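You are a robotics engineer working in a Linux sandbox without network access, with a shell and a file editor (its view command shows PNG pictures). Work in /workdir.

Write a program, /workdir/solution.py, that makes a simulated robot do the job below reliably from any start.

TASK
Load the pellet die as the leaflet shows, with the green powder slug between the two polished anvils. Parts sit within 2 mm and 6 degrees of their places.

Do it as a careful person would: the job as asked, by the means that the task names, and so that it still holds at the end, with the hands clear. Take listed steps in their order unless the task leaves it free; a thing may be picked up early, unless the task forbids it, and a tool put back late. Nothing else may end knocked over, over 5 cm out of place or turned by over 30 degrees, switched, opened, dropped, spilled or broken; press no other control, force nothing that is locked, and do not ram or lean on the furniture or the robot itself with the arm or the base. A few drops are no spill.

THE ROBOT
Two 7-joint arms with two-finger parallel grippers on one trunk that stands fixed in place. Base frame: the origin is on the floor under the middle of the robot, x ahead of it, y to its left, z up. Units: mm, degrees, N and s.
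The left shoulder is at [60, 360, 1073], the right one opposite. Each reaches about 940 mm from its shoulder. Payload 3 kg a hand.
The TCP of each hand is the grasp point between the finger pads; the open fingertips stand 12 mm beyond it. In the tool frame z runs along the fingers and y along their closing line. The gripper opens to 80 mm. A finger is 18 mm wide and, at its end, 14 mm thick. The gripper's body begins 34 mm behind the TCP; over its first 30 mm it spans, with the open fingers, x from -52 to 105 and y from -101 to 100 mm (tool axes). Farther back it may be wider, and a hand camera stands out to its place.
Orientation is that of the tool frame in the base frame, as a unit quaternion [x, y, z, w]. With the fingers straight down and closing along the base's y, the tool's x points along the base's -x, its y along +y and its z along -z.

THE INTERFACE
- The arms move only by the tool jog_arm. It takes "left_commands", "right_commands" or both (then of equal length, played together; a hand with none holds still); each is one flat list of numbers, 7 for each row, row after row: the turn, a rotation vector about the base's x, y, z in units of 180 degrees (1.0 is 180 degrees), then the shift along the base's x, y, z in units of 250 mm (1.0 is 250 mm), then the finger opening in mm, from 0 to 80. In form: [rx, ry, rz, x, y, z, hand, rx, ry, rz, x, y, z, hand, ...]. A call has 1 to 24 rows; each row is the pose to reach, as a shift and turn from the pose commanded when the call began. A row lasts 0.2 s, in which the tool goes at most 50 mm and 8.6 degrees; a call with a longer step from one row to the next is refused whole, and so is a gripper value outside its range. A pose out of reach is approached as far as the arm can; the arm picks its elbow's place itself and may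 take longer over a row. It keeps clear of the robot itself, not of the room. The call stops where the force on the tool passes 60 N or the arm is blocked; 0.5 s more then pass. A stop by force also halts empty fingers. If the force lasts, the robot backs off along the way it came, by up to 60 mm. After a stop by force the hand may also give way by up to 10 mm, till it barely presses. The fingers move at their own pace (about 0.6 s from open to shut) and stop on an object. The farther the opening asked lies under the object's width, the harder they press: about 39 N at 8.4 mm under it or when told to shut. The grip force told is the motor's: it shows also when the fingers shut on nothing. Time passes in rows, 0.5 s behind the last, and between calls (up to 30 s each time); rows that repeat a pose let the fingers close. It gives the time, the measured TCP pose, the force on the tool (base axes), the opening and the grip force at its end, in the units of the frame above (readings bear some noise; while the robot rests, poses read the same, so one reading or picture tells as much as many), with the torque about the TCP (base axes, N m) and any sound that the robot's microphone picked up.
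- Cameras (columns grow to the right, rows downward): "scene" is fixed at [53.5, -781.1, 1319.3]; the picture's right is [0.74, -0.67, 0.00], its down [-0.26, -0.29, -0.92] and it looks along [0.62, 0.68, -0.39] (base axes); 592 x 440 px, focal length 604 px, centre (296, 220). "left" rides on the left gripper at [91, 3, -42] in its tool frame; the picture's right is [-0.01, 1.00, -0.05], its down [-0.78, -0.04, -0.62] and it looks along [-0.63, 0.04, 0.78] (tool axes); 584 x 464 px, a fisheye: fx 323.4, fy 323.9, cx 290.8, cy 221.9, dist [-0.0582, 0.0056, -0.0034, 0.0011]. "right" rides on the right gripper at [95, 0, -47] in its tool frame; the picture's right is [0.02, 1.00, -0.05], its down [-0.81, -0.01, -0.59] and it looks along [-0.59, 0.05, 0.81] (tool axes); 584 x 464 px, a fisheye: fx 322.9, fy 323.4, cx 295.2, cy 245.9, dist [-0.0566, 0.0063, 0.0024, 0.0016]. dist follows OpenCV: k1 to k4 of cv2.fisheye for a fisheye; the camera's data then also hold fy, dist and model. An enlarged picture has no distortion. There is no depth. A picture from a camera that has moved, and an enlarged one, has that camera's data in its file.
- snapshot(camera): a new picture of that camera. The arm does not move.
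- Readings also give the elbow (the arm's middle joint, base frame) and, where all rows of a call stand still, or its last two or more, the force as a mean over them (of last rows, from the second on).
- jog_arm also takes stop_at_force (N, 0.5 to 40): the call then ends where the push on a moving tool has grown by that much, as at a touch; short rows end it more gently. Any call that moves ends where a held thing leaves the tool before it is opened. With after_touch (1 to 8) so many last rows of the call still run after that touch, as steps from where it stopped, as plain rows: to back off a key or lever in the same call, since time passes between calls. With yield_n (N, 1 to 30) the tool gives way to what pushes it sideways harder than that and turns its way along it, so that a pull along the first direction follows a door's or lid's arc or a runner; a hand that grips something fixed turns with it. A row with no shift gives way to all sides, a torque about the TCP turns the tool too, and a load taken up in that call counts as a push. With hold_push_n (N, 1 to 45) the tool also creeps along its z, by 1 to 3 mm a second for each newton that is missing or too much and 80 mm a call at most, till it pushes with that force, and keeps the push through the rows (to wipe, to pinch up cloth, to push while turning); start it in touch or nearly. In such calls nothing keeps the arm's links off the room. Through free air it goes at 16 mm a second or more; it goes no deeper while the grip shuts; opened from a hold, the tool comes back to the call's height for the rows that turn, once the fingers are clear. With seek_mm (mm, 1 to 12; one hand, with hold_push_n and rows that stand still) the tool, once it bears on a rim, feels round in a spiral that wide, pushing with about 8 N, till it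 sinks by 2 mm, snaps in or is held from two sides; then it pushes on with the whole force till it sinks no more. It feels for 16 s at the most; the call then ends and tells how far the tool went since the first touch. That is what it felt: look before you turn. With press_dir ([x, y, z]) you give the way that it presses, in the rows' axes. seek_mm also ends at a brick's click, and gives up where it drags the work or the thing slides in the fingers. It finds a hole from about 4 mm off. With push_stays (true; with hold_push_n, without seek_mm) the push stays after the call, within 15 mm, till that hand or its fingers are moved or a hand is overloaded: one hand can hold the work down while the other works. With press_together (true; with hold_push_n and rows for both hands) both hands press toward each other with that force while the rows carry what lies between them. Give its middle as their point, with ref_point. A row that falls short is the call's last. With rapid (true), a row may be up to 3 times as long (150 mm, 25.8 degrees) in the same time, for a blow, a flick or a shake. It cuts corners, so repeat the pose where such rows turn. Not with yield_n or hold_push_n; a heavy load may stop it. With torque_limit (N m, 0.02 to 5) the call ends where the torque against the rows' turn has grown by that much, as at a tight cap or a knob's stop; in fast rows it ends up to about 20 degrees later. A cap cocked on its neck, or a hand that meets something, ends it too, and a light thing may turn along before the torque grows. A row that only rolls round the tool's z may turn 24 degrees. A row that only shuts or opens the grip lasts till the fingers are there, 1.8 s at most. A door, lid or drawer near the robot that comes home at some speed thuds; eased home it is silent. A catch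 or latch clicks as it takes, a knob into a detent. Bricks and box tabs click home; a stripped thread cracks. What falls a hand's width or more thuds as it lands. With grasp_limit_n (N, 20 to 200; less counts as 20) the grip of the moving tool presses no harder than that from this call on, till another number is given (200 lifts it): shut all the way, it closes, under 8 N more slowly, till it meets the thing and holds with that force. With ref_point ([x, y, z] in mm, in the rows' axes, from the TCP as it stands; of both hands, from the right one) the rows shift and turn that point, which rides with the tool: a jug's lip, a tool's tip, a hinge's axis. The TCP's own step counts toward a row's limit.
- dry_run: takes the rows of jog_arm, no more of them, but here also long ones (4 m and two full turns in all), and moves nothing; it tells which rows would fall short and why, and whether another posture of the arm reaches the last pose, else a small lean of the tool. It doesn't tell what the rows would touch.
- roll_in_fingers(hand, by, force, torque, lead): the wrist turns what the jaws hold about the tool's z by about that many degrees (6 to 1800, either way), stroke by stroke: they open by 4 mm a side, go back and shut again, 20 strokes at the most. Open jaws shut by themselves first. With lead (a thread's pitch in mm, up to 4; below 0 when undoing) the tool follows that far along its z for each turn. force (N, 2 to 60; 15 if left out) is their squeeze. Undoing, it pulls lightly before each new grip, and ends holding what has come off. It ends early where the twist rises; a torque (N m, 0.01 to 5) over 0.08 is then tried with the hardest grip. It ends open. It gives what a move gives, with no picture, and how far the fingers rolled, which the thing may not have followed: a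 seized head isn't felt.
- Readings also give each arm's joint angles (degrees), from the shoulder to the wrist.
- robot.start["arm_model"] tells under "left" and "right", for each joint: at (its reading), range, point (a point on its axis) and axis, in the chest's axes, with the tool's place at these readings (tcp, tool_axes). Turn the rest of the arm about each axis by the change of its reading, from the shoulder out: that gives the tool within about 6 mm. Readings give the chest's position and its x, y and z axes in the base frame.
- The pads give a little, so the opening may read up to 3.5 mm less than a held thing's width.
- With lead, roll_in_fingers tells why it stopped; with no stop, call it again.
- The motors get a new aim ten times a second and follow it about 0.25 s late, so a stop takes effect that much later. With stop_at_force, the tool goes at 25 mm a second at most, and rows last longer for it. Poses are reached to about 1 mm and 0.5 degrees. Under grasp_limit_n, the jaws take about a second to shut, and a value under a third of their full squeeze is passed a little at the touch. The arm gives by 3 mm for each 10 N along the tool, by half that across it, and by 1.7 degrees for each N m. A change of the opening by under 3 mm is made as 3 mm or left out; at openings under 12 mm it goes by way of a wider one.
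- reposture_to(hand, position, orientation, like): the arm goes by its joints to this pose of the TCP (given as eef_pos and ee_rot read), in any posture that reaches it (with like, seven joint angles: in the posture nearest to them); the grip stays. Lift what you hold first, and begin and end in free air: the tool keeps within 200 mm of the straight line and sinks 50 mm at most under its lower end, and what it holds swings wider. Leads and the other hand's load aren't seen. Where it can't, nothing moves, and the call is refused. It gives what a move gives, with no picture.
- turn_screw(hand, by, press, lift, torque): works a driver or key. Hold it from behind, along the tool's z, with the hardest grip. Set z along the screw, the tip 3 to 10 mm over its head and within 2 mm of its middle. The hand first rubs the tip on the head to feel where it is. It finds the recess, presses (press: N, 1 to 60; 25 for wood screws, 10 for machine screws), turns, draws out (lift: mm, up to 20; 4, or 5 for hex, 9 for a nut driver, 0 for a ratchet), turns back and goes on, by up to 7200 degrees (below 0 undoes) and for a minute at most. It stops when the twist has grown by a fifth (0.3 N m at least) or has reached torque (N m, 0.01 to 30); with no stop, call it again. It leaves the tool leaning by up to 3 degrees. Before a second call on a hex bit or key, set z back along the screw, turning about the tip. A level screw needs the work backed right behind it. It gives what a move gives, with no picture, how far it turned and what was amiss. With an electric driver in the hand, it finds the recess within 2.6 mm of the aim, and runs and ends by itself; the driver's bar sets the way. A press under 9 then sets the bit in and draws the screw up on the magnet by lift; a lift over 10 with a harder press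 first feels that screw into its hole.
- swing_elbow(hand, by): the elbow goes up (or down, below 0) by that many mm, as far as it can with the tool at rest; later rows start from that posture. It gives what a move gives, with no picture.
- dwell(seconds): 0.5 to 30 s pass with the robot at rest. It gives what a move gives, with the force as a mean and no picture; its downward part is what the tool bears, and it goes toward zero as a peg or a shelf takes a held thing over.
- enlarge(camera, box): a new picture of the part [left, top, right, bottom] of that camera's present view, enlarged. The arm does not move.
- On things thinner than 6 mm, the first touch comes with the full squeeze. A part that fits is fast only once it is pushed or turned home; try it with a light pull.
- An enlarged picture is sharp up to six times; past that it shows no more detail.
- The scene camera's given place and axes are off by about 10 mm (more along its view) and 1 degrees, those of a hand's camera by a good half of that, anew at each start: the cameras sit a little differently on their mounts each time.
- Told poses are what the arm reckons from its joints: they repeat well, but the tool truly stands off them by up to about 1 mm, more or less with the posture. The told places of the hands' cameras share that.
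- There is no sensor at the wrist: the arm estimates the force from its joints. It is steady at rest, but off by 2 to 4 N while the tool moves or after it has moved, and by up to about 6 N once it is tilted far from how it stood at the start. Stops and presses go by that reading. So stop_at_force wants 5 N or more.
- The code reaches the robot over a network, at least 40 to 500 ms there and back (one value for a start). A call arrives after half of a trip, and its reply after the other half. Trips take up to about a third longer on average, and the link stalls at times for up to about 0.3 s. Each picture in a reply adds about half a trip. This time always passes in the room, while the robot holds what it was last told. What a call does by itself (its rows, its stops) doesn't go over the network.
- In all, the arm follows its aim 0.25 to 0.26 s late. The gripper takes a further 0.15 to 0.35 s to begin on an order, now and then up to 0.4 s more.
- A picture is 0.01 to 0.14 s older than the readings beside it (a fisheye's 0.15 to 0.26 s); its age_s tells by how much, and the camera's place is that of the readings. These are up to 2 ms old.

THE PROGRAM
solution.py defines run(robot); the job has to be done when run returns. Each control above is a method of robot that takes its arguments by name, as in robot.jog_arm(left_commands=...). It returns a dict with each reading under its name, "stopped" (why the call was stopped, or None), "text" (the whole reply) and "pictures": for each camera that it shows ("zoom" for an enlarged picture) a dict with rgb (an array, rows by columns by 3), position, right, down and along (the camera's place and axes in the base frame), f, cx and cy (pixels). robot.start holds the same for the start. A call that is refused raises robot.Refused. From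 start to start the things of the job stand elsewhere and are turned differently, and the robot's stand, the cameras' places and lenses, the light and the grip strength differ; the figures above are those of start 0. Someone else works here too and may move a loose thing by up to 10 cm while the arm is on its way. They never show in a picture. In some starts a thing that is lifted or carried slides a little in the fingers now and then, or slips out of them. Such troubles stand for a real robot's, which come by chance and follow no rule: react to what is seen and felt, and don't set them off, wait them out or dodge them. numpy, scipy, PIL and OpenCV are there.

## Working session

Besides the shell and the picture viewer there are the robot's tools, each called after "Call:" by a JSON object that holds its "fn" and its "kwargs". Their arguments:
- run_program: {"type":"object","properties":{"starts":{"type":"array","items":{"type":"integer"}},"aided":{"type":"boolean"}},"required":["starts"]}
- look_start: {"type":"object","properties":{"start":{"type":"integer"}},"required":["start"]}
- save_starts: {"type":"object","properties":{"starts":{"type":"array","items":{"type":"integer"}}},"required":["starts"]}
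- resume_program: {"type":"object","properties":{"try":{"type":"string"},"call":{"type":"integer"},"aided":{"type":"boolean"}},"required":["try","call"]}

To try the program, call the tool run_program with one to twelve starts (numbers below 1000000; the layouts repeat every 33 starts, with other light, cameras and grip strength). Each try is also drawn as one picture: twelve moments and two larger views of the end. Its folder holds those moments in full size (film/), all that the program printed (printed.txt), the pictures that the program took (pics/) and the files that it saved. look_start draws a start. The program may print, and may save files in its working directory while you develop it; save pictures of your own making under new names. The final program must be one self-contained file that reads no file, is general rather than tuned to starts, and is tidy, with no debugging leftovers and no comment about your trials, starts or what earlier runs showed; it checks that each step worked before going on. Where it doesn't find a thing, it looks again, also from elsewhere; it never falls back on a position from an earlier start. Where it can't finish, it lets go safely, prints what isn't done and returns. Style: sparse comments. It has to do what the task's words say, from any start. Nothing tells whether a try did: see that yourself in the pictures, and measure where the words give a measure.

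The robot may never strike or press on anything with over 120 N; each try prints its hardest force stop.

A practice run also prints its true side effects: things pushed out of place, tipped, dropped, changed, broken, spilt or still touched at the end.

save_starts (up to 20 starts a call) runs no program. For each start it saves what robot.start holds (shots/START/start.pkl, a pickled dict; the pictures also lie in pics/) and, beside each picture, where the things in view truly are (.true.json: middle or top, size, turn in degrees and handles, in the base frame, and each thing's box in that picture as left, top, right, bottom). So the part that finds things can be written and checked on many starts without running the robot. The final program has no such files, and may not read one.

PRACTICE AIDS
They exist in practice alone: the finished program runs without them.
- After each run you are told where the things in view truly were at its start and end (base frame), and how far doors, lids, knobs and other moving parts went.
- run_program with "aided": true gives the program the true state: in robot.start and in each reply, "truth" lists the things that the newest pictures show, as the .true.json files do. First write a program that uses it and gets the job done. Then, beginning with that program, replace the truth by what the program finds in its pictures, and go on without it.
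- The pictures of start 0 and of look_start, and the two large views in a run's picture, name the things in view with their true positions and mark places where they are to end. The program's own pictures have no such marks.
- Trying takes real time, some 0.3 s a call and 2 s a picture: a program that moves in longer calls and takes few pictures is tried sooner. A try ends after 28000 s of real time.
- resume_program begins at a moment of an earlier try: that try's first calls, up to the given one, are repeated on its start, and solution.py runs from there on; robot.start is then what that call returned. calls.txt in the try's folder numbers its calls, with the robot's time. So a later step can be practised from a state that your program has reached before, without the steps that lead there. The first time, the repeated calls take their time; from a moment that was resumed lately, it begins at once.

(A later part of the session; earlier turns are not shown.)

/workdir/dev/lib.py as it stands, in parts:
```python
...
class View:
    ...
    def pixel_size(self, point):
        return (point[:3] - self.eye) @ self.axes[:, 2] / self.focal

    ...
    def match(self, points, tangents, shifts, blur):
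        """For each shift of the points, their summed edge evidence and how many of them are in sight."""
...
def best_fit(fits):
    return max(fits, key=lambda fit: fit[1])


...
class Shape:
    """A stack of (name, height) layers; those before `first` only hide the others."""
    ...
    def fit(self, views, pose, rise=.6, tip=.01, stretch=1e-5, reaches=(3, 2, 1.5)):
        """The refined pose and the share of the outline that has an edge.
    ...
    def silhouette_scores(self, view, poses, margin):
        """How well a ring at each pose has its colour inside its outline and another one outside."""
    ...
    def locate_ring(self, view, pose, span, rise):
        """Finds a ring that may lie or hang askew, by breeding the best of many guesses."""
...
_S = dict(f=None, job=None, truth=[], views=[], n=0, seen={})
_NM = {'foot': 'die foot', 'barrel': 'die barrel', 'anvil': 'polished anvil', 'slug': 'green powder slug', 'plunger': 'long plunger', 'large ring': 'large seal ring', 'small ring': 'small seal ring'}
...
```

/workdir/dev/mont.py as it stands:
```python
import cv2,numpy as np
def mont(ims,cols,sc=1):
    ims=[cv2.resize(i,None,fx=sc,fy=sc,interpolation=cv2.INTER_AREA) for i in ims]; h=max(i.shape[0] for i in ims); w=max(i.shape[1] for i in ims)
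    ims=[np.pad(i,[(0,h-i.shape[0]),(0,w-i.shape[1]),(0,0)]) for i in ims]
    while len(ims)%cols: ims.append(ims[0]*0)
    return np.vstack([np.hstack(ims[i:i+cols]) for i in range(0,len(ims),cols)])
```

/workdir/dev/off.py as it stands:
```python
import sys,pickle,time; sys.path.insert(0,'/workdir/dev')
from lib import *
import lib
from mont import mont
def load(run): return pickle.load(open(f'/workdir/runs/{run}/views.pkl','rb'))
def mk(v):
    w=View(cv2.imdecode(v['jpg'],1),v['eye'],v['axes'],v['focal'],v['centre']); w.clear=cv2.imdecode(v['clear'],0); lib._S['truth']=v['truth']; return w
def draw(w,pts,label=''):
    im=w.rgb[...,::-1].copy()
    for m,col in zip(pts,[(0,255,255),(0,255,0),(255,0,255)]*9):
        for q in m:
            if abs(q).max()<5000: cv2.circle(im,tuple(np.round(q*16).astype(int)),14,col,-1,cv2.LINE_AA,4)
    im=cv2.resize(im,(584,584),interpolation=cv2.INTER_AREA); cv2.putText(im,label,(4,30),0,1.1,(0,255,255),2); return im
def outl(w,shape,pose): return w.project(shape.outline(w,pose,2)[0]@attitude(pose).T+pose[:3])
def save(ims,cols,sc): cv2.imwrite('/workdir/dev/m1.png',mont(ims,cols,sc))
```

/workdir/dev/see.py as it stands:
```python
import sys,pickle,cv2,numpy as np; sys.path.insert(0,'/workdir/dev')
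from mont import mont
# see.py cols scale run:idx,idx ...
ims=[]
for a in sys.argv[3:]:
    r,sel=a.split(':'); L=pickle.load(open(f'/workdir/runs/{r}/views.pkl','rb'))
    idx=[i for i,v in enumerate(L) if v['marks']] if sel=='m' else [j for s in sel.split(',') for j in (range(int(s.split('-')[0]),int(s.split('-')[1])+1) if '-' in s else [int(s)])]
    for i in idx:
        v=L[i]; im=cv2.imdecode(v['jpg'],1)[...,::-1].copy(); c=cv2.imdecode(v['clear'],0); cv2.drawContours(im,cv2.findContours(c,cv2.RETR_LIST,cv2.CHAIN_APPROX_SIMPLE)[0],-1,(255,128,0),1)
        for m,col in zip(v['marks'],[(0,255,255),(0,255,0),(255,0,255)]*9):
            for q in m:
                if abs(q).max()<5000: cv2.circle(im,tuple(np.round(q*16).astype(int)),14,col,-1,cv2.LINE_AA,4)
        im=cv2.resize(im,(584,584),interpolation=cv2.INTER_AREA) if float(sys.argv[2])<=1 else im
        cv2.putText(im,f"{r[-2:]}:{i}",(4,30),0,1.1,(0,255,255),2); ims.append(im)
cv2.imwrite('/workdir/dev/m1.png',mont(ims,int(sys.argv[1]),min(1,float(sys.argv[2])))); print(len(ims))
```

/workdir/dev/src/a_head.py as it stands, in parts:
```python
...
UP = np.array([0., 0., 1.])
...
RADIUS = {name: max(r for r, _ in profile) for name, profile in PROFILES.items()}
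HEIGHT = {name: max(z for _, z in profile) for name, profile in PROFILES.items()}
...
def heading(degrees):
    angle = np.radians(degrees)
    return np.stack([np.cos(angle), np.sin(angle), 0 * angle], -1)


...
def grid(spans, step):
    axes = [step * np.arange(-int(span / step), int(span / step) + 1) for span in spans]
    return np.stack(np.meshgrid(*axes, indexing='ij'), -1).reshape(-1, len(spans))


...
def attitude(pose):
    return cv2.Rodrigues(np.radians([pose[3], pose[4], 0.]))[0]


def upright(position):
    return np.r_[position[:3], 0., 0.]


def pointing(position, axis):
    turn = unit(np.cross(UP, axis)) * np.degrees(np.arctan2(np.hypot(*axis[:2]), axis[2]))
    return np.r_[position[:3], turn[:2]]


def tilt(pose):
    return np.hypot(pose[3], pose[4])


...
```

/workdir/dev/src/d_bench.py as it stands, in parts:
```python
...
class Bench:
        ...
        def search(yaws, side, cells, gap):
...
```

Call:
{"fn": "resume_program", "kwargs": {"try": "072_start342", "call": 307, "aided": true}}

```text
start 342: the program ran to its end; ended at 660 s after 122 calls; force stops 0; side effects: none; picture: runs/075_start342/film.png
truly, at the start (base frame, mm): die foot middle [739.0, -79.0, 864.0], turned -25.0 degrees; large seal ring middle [661.0, 260.0, 869.0], turned 172.0 degrees; polished anvil middle [729.0, 126.0, 866.0], turned 92.0 degrees; die barrel middle [744.0, 262.0, 882.0], turned -13.0 degrees; green powder slug middle [672.0, 119.0, 865.0], turned -49.0 degrees; polished anvil middle [677.0, 9.0, 866.0], turned -115.0 degrees; long plunger middle [776.0, 27.0, 883.0], turned 151.0 degrees; small seal ring middle [671.0, 178.0, 869.0], turned -172.0 degrees; die leaflet middle [756.0, -361.0, 982.0], turned -88.0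 degrees; die parts board middle [712.0, 152.0, 860.0], turned -83.0 degrees; balance power switch middle [898.0, 289.0, 900.0], turned to -7.0 degrees (shut -7.0, open 7.0); chalk suspension tube middle [918.0, -201.0, 900.0], turned -85.0 degrees; chalk suspension tube middle [924.0, -274.0, 900.0], turned -85.0 degrees; balance tare button middle [913.0, 148.0, 901.0], slid to -0.0 (shut 0.0, open 3.0); hot plate stirrer speed dial middle [927.0, -91.0, 904.0], turned to 70.2 degrees (shut 0.0, open 240.0); glass rod middle [865.0, -17.0, 853.0], turned -85.0 degrees
truly, at the end (base frame, mm): die foot middle [737.0, -79.0, 864.0], turned -25.0 degrees; large seal ring middle [734.0, -87.0, 871.0], turned 85.0 degrees; die barrel middle [734.0, -87.0, 897.0], turned -38.0 degrees; long plunger middle [733.0, -87.0, 941.0], turned 142.0 degrees; small seal ring middle [734.0, -87.0, 922.0], turned -135.0 degrees
truly, parts that move: balance power switch turns from -7 (shut) to 7 (open) degrees: -7 at the start, -7 to -7 on the way, -7 at the end; balance tare button slides from 0 (shut) to 3 (open) mm: -0 at the start, -0 to -0 on the way, -0 at the end; hot plate stirrer speed dial turns from 0 (shut) to 240 (open) degrees: 70.2 at the start, 70.2 to 70.2 on the way, 70.2 at the end; hot plate stirrer heat dial turns from 0 (shut) to 240 (open) degrees: 180.1 at the start, 180.1 to 180.1 on the way, 180.1 at the end; hot plate stirrer power switch turns from -7 (shut) to 7 (open) degrees: -7 at the start, -7 to -7 on the way, -7 at the end; balance pan slides from -1 (shut) to 6 (open) mm: 0 at the start, 0 to 0 on the way, 0 at the end; main bench first top drawer slides from 0 (shut) to 370 (open) mm: 0 at the start, 0 to 0 on the way, 0 at the end
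Trying again: the small ring lies otherwise than it seemed.
[]
```

Call:
{"fn": "resume_program", "kwargs": {"try": "072_start346", "call": 228, "aided": true}}

```text
start 346: the program ran to its end; ended at 1493 s after 719 calls; force stops 0; side effects: none; picture: runs/076_start346/film.png
truly, at the start (base frame, mm): die foot middle [746.0, -194.0, 867.0], turned -102.0 degrees; large seal ring middle [666.0, 145.0, 871.0], turned -7.0 degrees; polished anvil middle [657.0, -22.0, 869.0], turned 97.0 degrees; die barrel middle [732.0, 147.0, 886.0], turned 146.0 degrees; green powder slug middle [758.0, -11.0, 867.0], turned -164.0 degrees; polished anvil middle [703.0, -71.0, 869.0], turned -46.0 degrees; long plunger middle [754.0, -83.0, 887.0], turned 145.0 degrees; small seal ring middle [675.0, 63.0, 871.0], turned 172.0 degrees; die parts board middle [718.0, 38.0, 862.0], turned -84.0 degrees; die leaflet middle [718.0, -475.0, 984.0], turned -93.0 degrees
truly, at the end (base frame, mm): die foot middle [746.0, -194.0, 867.0], turned -102.0 degrees; large seal ring middle [737.0, -193.0, 874.0], turned -57.0 degrees; die barrel middle [737.0, -192.0, 902.0], turned 67.0 degrees; polished anvil middle [737.0, -192.0, 915.0], turned -144.0 degrees; long plunger middle [737.0, -192.0, 950.0], turned 113.0 degrees; small seal ring middle [737.0, -192.0, 929.0], turned 161.0 degrees; die leaflet middle [718.0, -475.0, 984.0], turned -93.0 degrees
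truly, parts that move: hot plate stirrer heat dial turns from 0 (shut) to 240 (open) degrees: 216.2 at the start, 216.2 to 216.2 on the way, 216.2 at the end; hot plate stirrer power switch turns from -7 (shut) to 7 (open) degrees: -7 at the start, -7 to -7 on the way, -7 at the end; hot plate stirrer speed dial turns from 0 (shut) to 240 (open) degrees: 25.1 at the start, 25.1 to 25.1 on the way, 25.1 at the end; balance tare button slides from 0 (shut) to 3 (open) mm: -0 at the start, -0 to -0 on the way, -0 at the end; balance power switch turns from -7 (shut) to 7 (open) degrees: -7 at the start, -7 to -7 on the way, -7 at the end; balance pan slides from -1 (shut) to 6 (open) mm: 0 at the start, 0 to 0 on the way, 0 at the end; main bench first top drawer slides from 0 (shut) to 370 (open) mm: 0 at the start, 0 to 0 on the way, 0 at the end; main bench first upper drawer slides from 0 (shut) to 370 (open) mm: 0 at the start, 0 to 0 on the way, 0 at the end
Trying again: the anvil is not where it was seen.
Trying again: the anvil is not where it was seen.
Trying again: the anvil was not found.
Trying again: the anvil was not found.
Trying again: the anvil was not found.
Trying again: the anvil was not found.
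Trying again: the anvil was not found.
Trying again: the anvil was not found.
[]
```

```bash
cd /workdir && grep -e NUDGE -e ASIDE -e STAND -e SEARCH -e SETBACK -e STOP -e PLAN -e inspect -e gripped -e novel runs/076_start346/out.txt | cut -c1-200 | head -42; echo; grep -e NUDGE -e ASIDE -e STAND -e SEARCH -e SETBACK -e STOP -e PLAN -e inspect -e touch -e "find small" runs/075_start342/out.txt | cut -c1-200 | head -20
```

```text
442 #16 SEARCH anvil share 0.838 [750.7 -149.5 860.9 -65.8 61.1] ERR[0.3 -0.4 -0.0] tilt 90
442 #16 ASIDE plunger 1.386 [752.2 37.0 861.5 0.0 0.0]
464 #17 inspect plunger [753.8 -83.7 861.1 0.0 -0.0] share 0.939 moved [2.1 -0.1 -0.4] ERR[-0.2 0.3 0.1]
470 #17 gripped 20.90 57.30 20.72
494 #21 NUDGE anvil [750.7 -149.5 860.9 -65.8 61.1] 0.812 right [733.5 -137.8 877.4 264.0 47.0 0.0] [680.8 -132.2 877.4 264.0 47.0 0.0]
527 #23 PLAN anvil 5.09 right [712.3 -125.7 851.5 0.0 0.0] lean -15 yaws 114.5 116.6 0 None
534 #24 inspect anvil [714.7 -130.7 850.7 -0.0 0.0] share 0.211 moved [2.5 -5.0 -0.8] ERR[-0.3 -2.7 -2.0] tilt 90
534 #24 SETBACK the anvil is not where it was seen
571 #31 SEARCH anvil share 0.804 [709.9 -134.9 861.4 -65.6 61.4] ERR[0.6 -0.8 0.4] tilt 90
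571 #31 STAND anvil 8.76 right [709.9 -134.9 861.4 -65.6 61.4] 26.06 [719.4 -122.6 869.1 276.9 40.0 0.0] [667.6 -43.1 879.5 354.2 40.1 0.0]
578 #32 inspect anvil [709.5 -134.7 862.0 -65.6 61.4] share 0.787 moved [-0.4 0.2 0.6] ERR[0.2 -0.6 1.0] tilt 90
584 #32 gripped 22.80 57.10 26.06
640 #41 SEARCH anvil share 0.613 [674.7 -41.2 859.4 4.0 -4.4] ERR[0.1 2.2 -3.3] tilt 90
640 #41 PLAN anvil 5.26 right [674.7 -41.2 859.4 4.0 -4.4] lean 0 yaws 218.1 220.9 0 [748.9 -79.5 861.5 0.0 0.0]
647 #42 inspect anvil [674.1 -41.9 858.2 4.0 -4.4] share 0.396 moved [-0.6 -0.7 -1.1] ERR[-0.5 1.5 -4.5] tilt 90
647 #42 SETBACK the anvil is not where it was seen
698 #52 novelties [[[19.8 47.7 0.0] 0.757] [[-59.9 145.5 10.0] 0.339] [[118.1 -138.7 0.0] 0.278] [[63.8 112.2 10.0] 0.275]]
709 #54 SEARCH anvil share 0.317 [742.8 -164.1 862.7 -61.3 65.2] ERR[74.9 -114.4 -8.2] tilt 90
721 #56 SEARCH anvil share 0.458 [666.0 -46.9 870.1 -34.1 82.0] ERR[-0.3 0.3 -0.7] tilt 90
733 #58 SEARCH anvil share 0.292 [867.2 -321.3 857.8 -9.0 -87.7] ERR[184.9 -276.5 -12.9] tilt 90
746 #60 SEARCH anvil share 0.389 [612.4 167.8 855.3 -85.2 3.9] ERR[-61.2 220.1 -15.0] tilt 90
746 #60 SETBACK the anvil was not found
792 #70 novelties [[[2.0 60.8 0.0] 0.526] [[150.2 190.6 0.0] 0.435] [[149.2 44.8 0.0] 0.404] [[147.9 -45.7 0.0] 0.382]]
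802 #72 SEARCH anvil share 0.229 [741.6 -121.9 865.9 -6.7 92.9] ERR[75.9 -77.3 -5.6] tilt 90
815 #74 SEARCH anvil share 0.209 [893.9 -8.2 854.6 -87.9 2.7] ERR[220.2 44.1 -16.1] tilt 90
826 #76 SEARCH anvil share 0.261 [870.2 -140.0 864.7 -84.6 -3.8] ERR[195.8 -87.7 -5.5] tilt 90
837 #78 SEARCH anvil share 0.334 [642.6 -278.1 858.9 -94.8 12.8] ERR[-30.3 -225.9 -13.0] tilt 90
837 #78 SETBACK the anvil was not found
880 #88 novelties [[[18.7 48.4 0.0] 0.531] [[152.7 -39.1 0.0] 0.385] [[152.6 66.4 0.0] 0.286] [[68.2 108.5 10.0] 0.286]]
891 #90 SEARCH anvil share 0.315 [744.9 -168.1 858.7 -77.7 30.2] ERR[73.9 -116.4 -11.3] tilt 90
903 #92 SEARCH anvil share 0.279 [867.5 -229.7 860.5 -84.1 -6.1] ERR[192.9 -177.4 -9.6] tilt 90
914 #94 SEARCH anvil share 0.360 [905.3 -112.7 860.8 0.3 -7.8] ERR[230.2 -68.8 -2.0] tilt 90
926 #96 SEARCH anvil share 0.354 [638.1 -286.3 873.0 -91.8 7.4] ERR[-35.3 -234.0 1.7] tilt 90
926 #96 SETBACK the anvil was not found
968 #106 novelties [[[140.2 -144.4 0.0] 0.400] [[2.8 62.4 0.0] 0.389] [[112.7 -26.6 0.0] 0.324] [[151.0 -7.5 0.0] 0.302]]
978 #108 SEARCH anvil share 0.381 [893.2 -328.5 863.5 -44.7 -55.3] ERR[213.0 -279.5 -4.8] tilt 90
989 #110 SEARCH anvil share 0.150 [732.8 -142.6 851.8 16.7 4.0] ERR[59.4 -101.0 -11.3] tilt 90
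1003 #112 SEARCH anvil share 0.301 [838.8 -229.7 868.3 -84.6 0.4] ERR[164.8 -177.4 -2.0] tilt 90
1015 #114 SEARCH anvil share 0.280 [607.0 -298.9 856.9 -4.3 2.5] ERR[-66.6 -254.3 -5.8] tilt 90
1015 #114 SETBACK the anvil was not found
1061 #124 novelties [[[19.4 49.3 0.0] 0.369] [[149.7 -42.6 0.0] 0.278] [[151.5 -12.3 0.0] 0.266] [[153.6 -127.7 0.0] 0.264]]
1070 #126 SEARCH anvil share 0.434 [748.2 -169.1 861.8 -65.9 60.4] ERR[79.8 -119.0 -9.1] tilt 90

523 #11 find small ring [41.7 38.3 37.8 33.4] ERR[-0.7 1.8 -2.1] tilt 154 yaw -180
532 #12 inspect small ring [716.5 -11.8 854.8 -6.8 3.0] share 0.594 moved [0.2 -2.6 5.2] ERR[-0.4 -0.5 -0.8] tilt 154 yaw -180
532 #12 PLAN small ring 7.47 left [716.5 -11.8 849.5 0.0 0.0] lean -8 yaws 97.66 141.6 0 None
540 #13 inspect small ring [716.4 -13.7 853.5 25.1 3.0] share 0.633 moved [-0.1 -1.9 4.0] ERR[-0.5 -3.7 -2.3] tilt 154 yaw -180
540 #13 SETBACK the small ring lies otherwise than it seemed
561 #16 inspect small ring [716.4 -11.4 854.7 -19.6 3.9] share 0.636 moved [-0.0 -0.8 1.2] ERR[-0.5 0.4 -1.0] tilt 154 yaw -180
561 #16 NUDGE small ring [716.4 -11.4 854.7 -19.6 3.9] -12.83 right [697.5 -16.6 874.5 108.6 -12.0 0.0] [656.8 -30.3 874.5 108.6 -12.0 0.0]
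604 #18 find small ring [8.4 8.2 8.1 7.8] ERR[-29.2 282.8 17.9] tilt 180 yaw 172
604 #18 find small ring [42.1 33.0 30.0 29.3] ERR[-4.8 7.9 9.9] tilt 180 yaw 172
609 #19 inspect small ring [688.4 -23.7 849.2 -0.5 0.6] share 0.922 moved [5.6 -7.8 -10.3] ERR[0.4 0.3 -0.4] tilt 180 yaw 172
609 #19 PLAN small ring 6.17 left [688.4 -23.7 849.5 0.0 0.0] lean -8 yaws 87.77 141.6 0 None
623 #20 inspect small ring [688.7 -24.2 849.0 0.1 -0.1] share 0.702 moved [0.3 -0.5 -0.5] ERR[0.7 -0.2 -0.6] tilt 180 yaw 172
635 #20   touch 0 0.000 32 32.50 1.100
```

```bash
cd /workdir && grep -e "#41 fallen" -e "#56 fallen" runs/076_start346/out.txt; grep -e SEARCH -e STAND runs/076_start346/out.txt | tail -n 4 | cut -c1-200; python3 dev/see.py 4 0.6 076_start346:40,41,42,55,56 075_start342:12,16,19
```

```text
640 #41 fallen [52.7 35.2 41.0 48.2 53.8 48.8 45.2 41.6 36.8 31.8 35.7 39.5 40.0 44.2 46.4 38.8 37.5 32.5 32.6]
721 #56 fallen [44.0 34.9 35.2 42.5 46.4 43.8 38.5 35.1 32.6 31.1 30.1 32.5 38.3 38.9 37.6 35.2 32.6 28.8 28.5]
1260 #164 SEARCH anvil share 0.326 [772.8 31.1 866.8 -2.1 -5.3] ERR[98.0 75.4 4.1] tilt 90
1272 #166 SEARCH anvil share 0.642 [679.3 -47.7 875.5 -75.9 -48.6] ERR[0.8 3.3 4.5] tilt 90
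1272 #166 STAND anvil 11.69 right [679.3 -47.7 875.5 -75.9 -48.6] 20.72 [679.0 -47.2 881.6 302.6 -8.0 0.0] [748.9 -47.3 883.7 359.0 51.1 0.0]
1351 #176 SEARCH anvil share 0.970 [745.6 -47.4 860.9 0.2 -0.3] ERR[0.5 -0.5 0.2]
8
```

View /workdir/dev/m1.png

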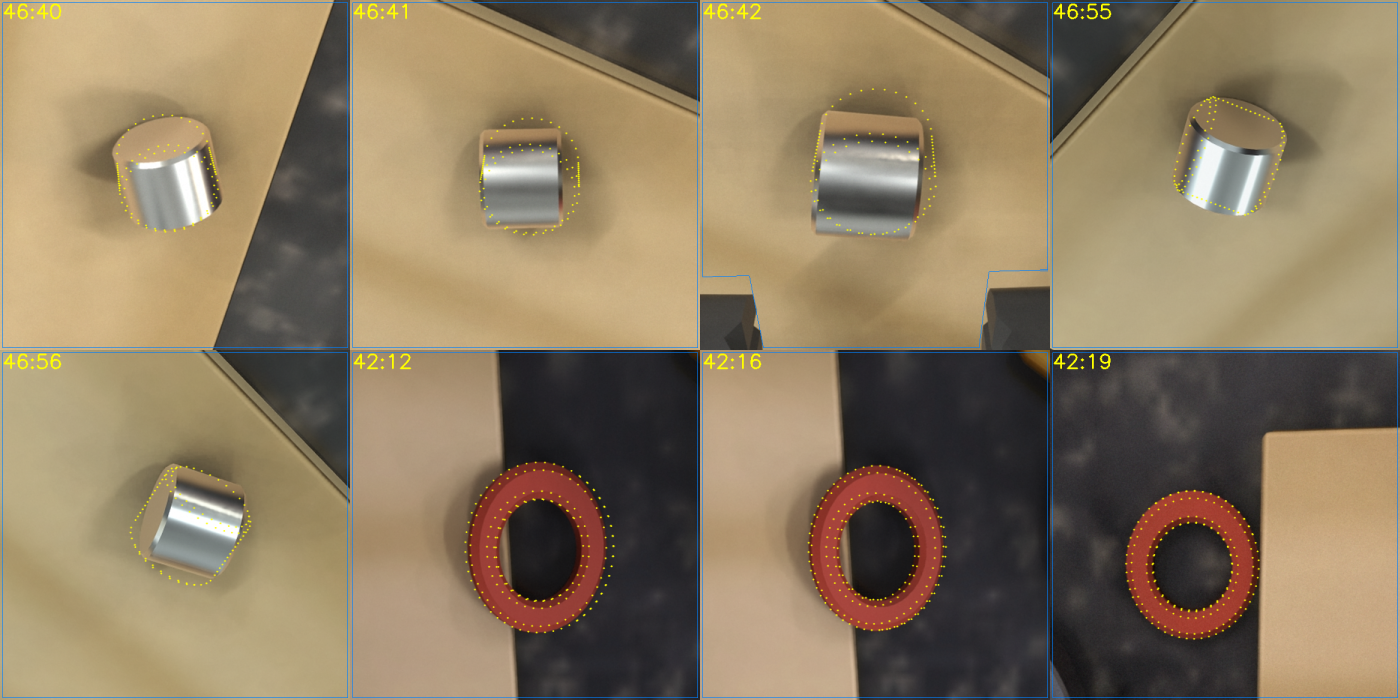

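```bash
cd /workdir/dev && cat > lf_t.py <<'E'
from off import *
import glob,re,io
lib._S['f']=io.StringIO()
cases=[]
for f in sorted(glob.glob('/workdir/runs/0[5-9]*/out.txt')):
    run=f.split('/')[-2]; L=None
    for l in open(f):
        m=re.match(r'\d+ #(\d+) SEARCH (\w+) share (\S+) \[([^\]]*)\] ERR\[([^\]]*)\]',l)
        if m and np.abs(np.array(m[5].split(),float)).max()<15:
            try: L=L or load(run)
            except Exception: break
            i=int(m[1]); p=np.array(m[4].split(),float); k=L[i]['k']; c=p[:3]+attitude(p)@UP*HEIGHT[m[2]]*k/2-np.array(m[5].split(),float)
            t=min((t for t in L[i]['truth']+L[i-1]['truth'] if t['name']==lib._NM[m[2]]),key=lambda t:np.linalg.norm(t['centre']-c))
            cases.append((run,i,m[2],k,c,t['tilt'],[L[i-1],L[i]]))
pickle.dump(cases,open('lf.pkl','wb')); print(len(cases))
E
python3 lf_t.py; cat > lf2.py <<'E'
from off import *
import io
lib._S['f']=io.StringIO(); rng=np.random.default_rng(0)
def new(self, views, spot):
    name, pixel = self.layers[0][0], views[0].pixel_size(spot)
    radius, height = RADIUS[name] * self.scale, HEIGHT[name] * self.scale
    lying = [pointing(spot + radius * UP - height / 2 * axis, axis) for axis in heading(np.arange(0, 360 if name == 'barrel' else 180, 10))]
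    shifts = grid((12 + height / 4, 12 + height / 4, 6), 2)
    rough = [self.search(views, pose, shifts, round(1.5 / pixel))[0] for pose in [upright(spot)] + lying]
    fine = [self.search(views, pose, grid((3,3,3),.6), round(.5 / pixel)) for pose in rough]
    reaches = np.array([1.5, 1, .6, .4]) / pixel
    return best_fit(self.fit(views, pose, 5, 15, reaches=reaches) for pose,_ in fine)
for run,i,name,k,c,tl,V in pickle.load(open('lf.pkl','rb'))[int(sys.argv[1])::2]:
    W=[mk(v) for v in V]; sh=Shape([(name,0)],k); spot=c+np.r_[rng.uniform(-6,6,2),-(RADIUS[name] if 45<tl<135 else HEIGHT[name]/2)*k]; o=''
    for f in (Shape.locate_fallen,new):
        t=time.time(); p,s=f(sh,W,spot); o+=' | %.2f e%.1f t%.0f %.0fs'%(s,np.linalg.norm(p[:3]+attitude(p)@UP*HEIGHT[name]*k/2-c),tilt(p),time.time()-t)
    print(run[:3],i,name,tl,o,flush=True)
E
(OMP_NUM_THREADS=1 python3 lf2.py 0 > f1.txt 2>&1 & OMP_NUM_THREADS=1 python3 lf2.py 1 > f2.txt 2>&1; wait); cat f1.txt f2.txt
```

```text
44
054 36 slug 180  | 0.97 e1.2 t0 1s | 0.97 e1.2 t0 2s
055 85 plunger 90  | 0.81 e0.9 t90 1s | 0.61 e0.7 t90 2s
055 79 slug 0  | 0.89 e0.8 t3 1s | 0.89 e0.8 t3 2s
055 128 plunger 90  | 0.84 e1.2 t90 1s | 0.84 e1.2 t90 2s
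056 184 plunger 90  | 0.65 e3.0 t92 1s | 0.91 e0.9 t90 2s
060 50 anvil 0  | 0.85 e1.1 t2 1s | 0.85 e1.1 t2 2s
069 59 anvil 90  | 0.74 e1.4 t93 1s | 0.75 e1.4 t93 2s
069 183 anvil 180  | 0.94 e0.4 t1 1s | 0.94 e0.4 t1 2s
071 91 plunger 90  | 0.77 e0.8 t90 1s | 0.77 e0.8 t90 3s
071 73 anvil 90  | 0.88 e0.7 t91 1s | 0.90 e0.7 t90 2s
071 99 anvil 180  | 0.96 e1.0 t1 1s | 0.96 e1.0 t1 2s
074 34 anvil 90  | 0.81 e1.3 t90 1s | 0.81 e1.4 t90 2s
074 70 anvil 90  | 0.84 e1.7 t90 1s | 0.83 e1.7 t90 2s
074 122 anvil 90  | 0.83 e1.4 t90 1s | 0.83 e1.4 t90 2s
074 178 anvil 90  | 0.80 e1.0 t90 1s | 0.81 e1.0 t90 2s
074 210 anvil 90  | 0.86 e2.2 t89 1s | 0.85 e2.2 t89 2s
074 246 anvil 90  | 0.80 e1.8 t89 1s | 0.82 e1.8 t89 2s
074 292 anvil 90  | 0.83 e1.6 t90 1s | 0.83 e1.6 t90 2s
074 338 anvil 90  | 0.76 e1.7 t90 1s | 0.77 e1.6 t90 2s
076 16 anvil 90  | 0.84 e0.5 t90 1s | 0.84 e0.5 t90 2s
076 41 anvil 90  | 0.58 e3.9 t6 1s | 0.87 e0.3 t90 2s
076 166 anvil 90  | 0.64 e5.7 t90 1s | 0.93 e1.2 t89 2s
055 80 plunger 89  | 0.93 e0.9 t90 1s | 0.93 e0.9 t90 2s
055 64 slug 0  | 0.98 e0.9 t0 1s | 0.97 e0.9 t0 2s
055 105 anvil 0  | 0.63 e1.2 t1 1s | 0.63 e1.2 t1 2s
056 124 plunger 90  | 0.93 e1.4 t90 2s | 0.85 e2.6 t94 3s
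056 208 plunger 0  | 0.97 e1.6 t0 1s | 0.98 e1.6 t0 2s
068 57 anvil 0  | 0.97 e0.8 t0 1s | 0.97 e0.8 t0 2s
069 166 anvil 90  | 0.85 e0.6 t90 1s | 0.85 e0.6 t90 2s
071 78 plunger 90  | 0.84 e1.1 t90 1s | 0.84 e1.1 t90 3s
071 104 plunger 180  | 0.88 e0.8 t0 1s | 0.88 e0.8 t0 2s
071 86 anvil 90  | 0.66 e3.0 t90 1s | 0.87 e1.3 t91 2s
074 16 anvil 90  | 0.83 e1.5 t89 1s | 0.83 e1.5 t89 2s
074 52 anvil 90  | 0.70 e1.2 t89 1s | 0.69 e1.2 t89 2s
074 104 anvil 90  | 0.81 e2.1 t90 1s | 0.82 e2.1 t90 2s
074 140 anvil 90  | 0.76 e1.8 t90 1s | 0.77 e1.8 t90 2s
074 196 anvil 90  | 0.81 e1.7 t90 1s | 0.82 e1.7 t90 2s
074 228 anvil 90  | 0.83 e1.5 t90 1s | 0.84 e1.5 t90 2s
074 274 anvil 90  | 0.85 e2.1 t90 1s | 0.84 e2.1 t90 2s
074 320 anvil 90  | 0.81 e1.7 t90 1s | 0.81 e1.7 t90 2s
074 366 anvil 90  | 0.84 e1.2 t90 1s | 0.84 e1.2 t90 2s
076 31 anvil 90  | 0.78 e1.1 t90 1s | 0.62 e3.0 t90 2s
076 56 anvil 90  | 0.66 e0.9 t14 1s | 0.75 e0.8 t90 2s
076 176 anvil 0  | 0.97 e0.7 t0 1s | 0.97 e0.7 t0 2s
```

```bash
cd /workdir/dev && cat > lr.py <<'E'
from off import *
L=load('075_start342'); 
for i in (12,13,16):
    v=L[i]; w=mk(v); k=v['k']; sh=Shape([('small ring',0)],k); t=[t for t in v['truth'] if t['name']=='small seal ring'][0]; c=np.array(t['centre'],float)
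    true=np.r_[c,26,3.]; true[:3]-=attitude(true)@UP*2.5*k
    p,s=sh.fit([w],true,3,10,reaches=(8,5,2.5,2)); print(i,'from truth',p,s,[sh.silhouette_scores(w,p[None],m)[0].round(3) for m in (3,1,.3)])
    p,s=sh.locate_ring(w,upright(c-6*UP),16,10); print('  found',p,s,[sh.silhouette_scores(w,p[None],m)[0].round(3) for m in (3,1,.3)], w.eye-c)
E
python3 lr.py
```

```text
12 from truth [716.5 -10.4 855.2  25.8   3.2] 0.980225988700565 [np.float64(0.873), np.float64(0.856), np.float64(0.827)]
  found [716.5 -11.7 855.  -20.9   3. ] 0.623229461756374 [np.float64(0.871), np.float64(0.846), np.float64(0.667)] [ 10.5  -2.8 181.3]
13 from truth [716.7 -10.3 855.5  25.6   3.1] 0.9119718309859155 [np.float64(0.0), np.float64(0.0), np.float64(0.0)]
  found [718.4 -16.7 851.6  24.7   3.2] 0.6423611111111112 [np.float64(0.0), np.float64(0.0), np.float64(0.0)] [-7.3 92.5 57.3]
16 from truth [716.4 -10.2 855.3  25.8   3.2] 0.9887005649717514 [np.float64(0.871), np.float64(0.854), np.float64(0.822)]
  found [716.4 -11.5 854.9 -19.8   3.5] 0.6299435028248588 [np.float64(0.869), np.float64(0.845), np.float64(0.675)] [ 10.9  -4.1 180.6]
```

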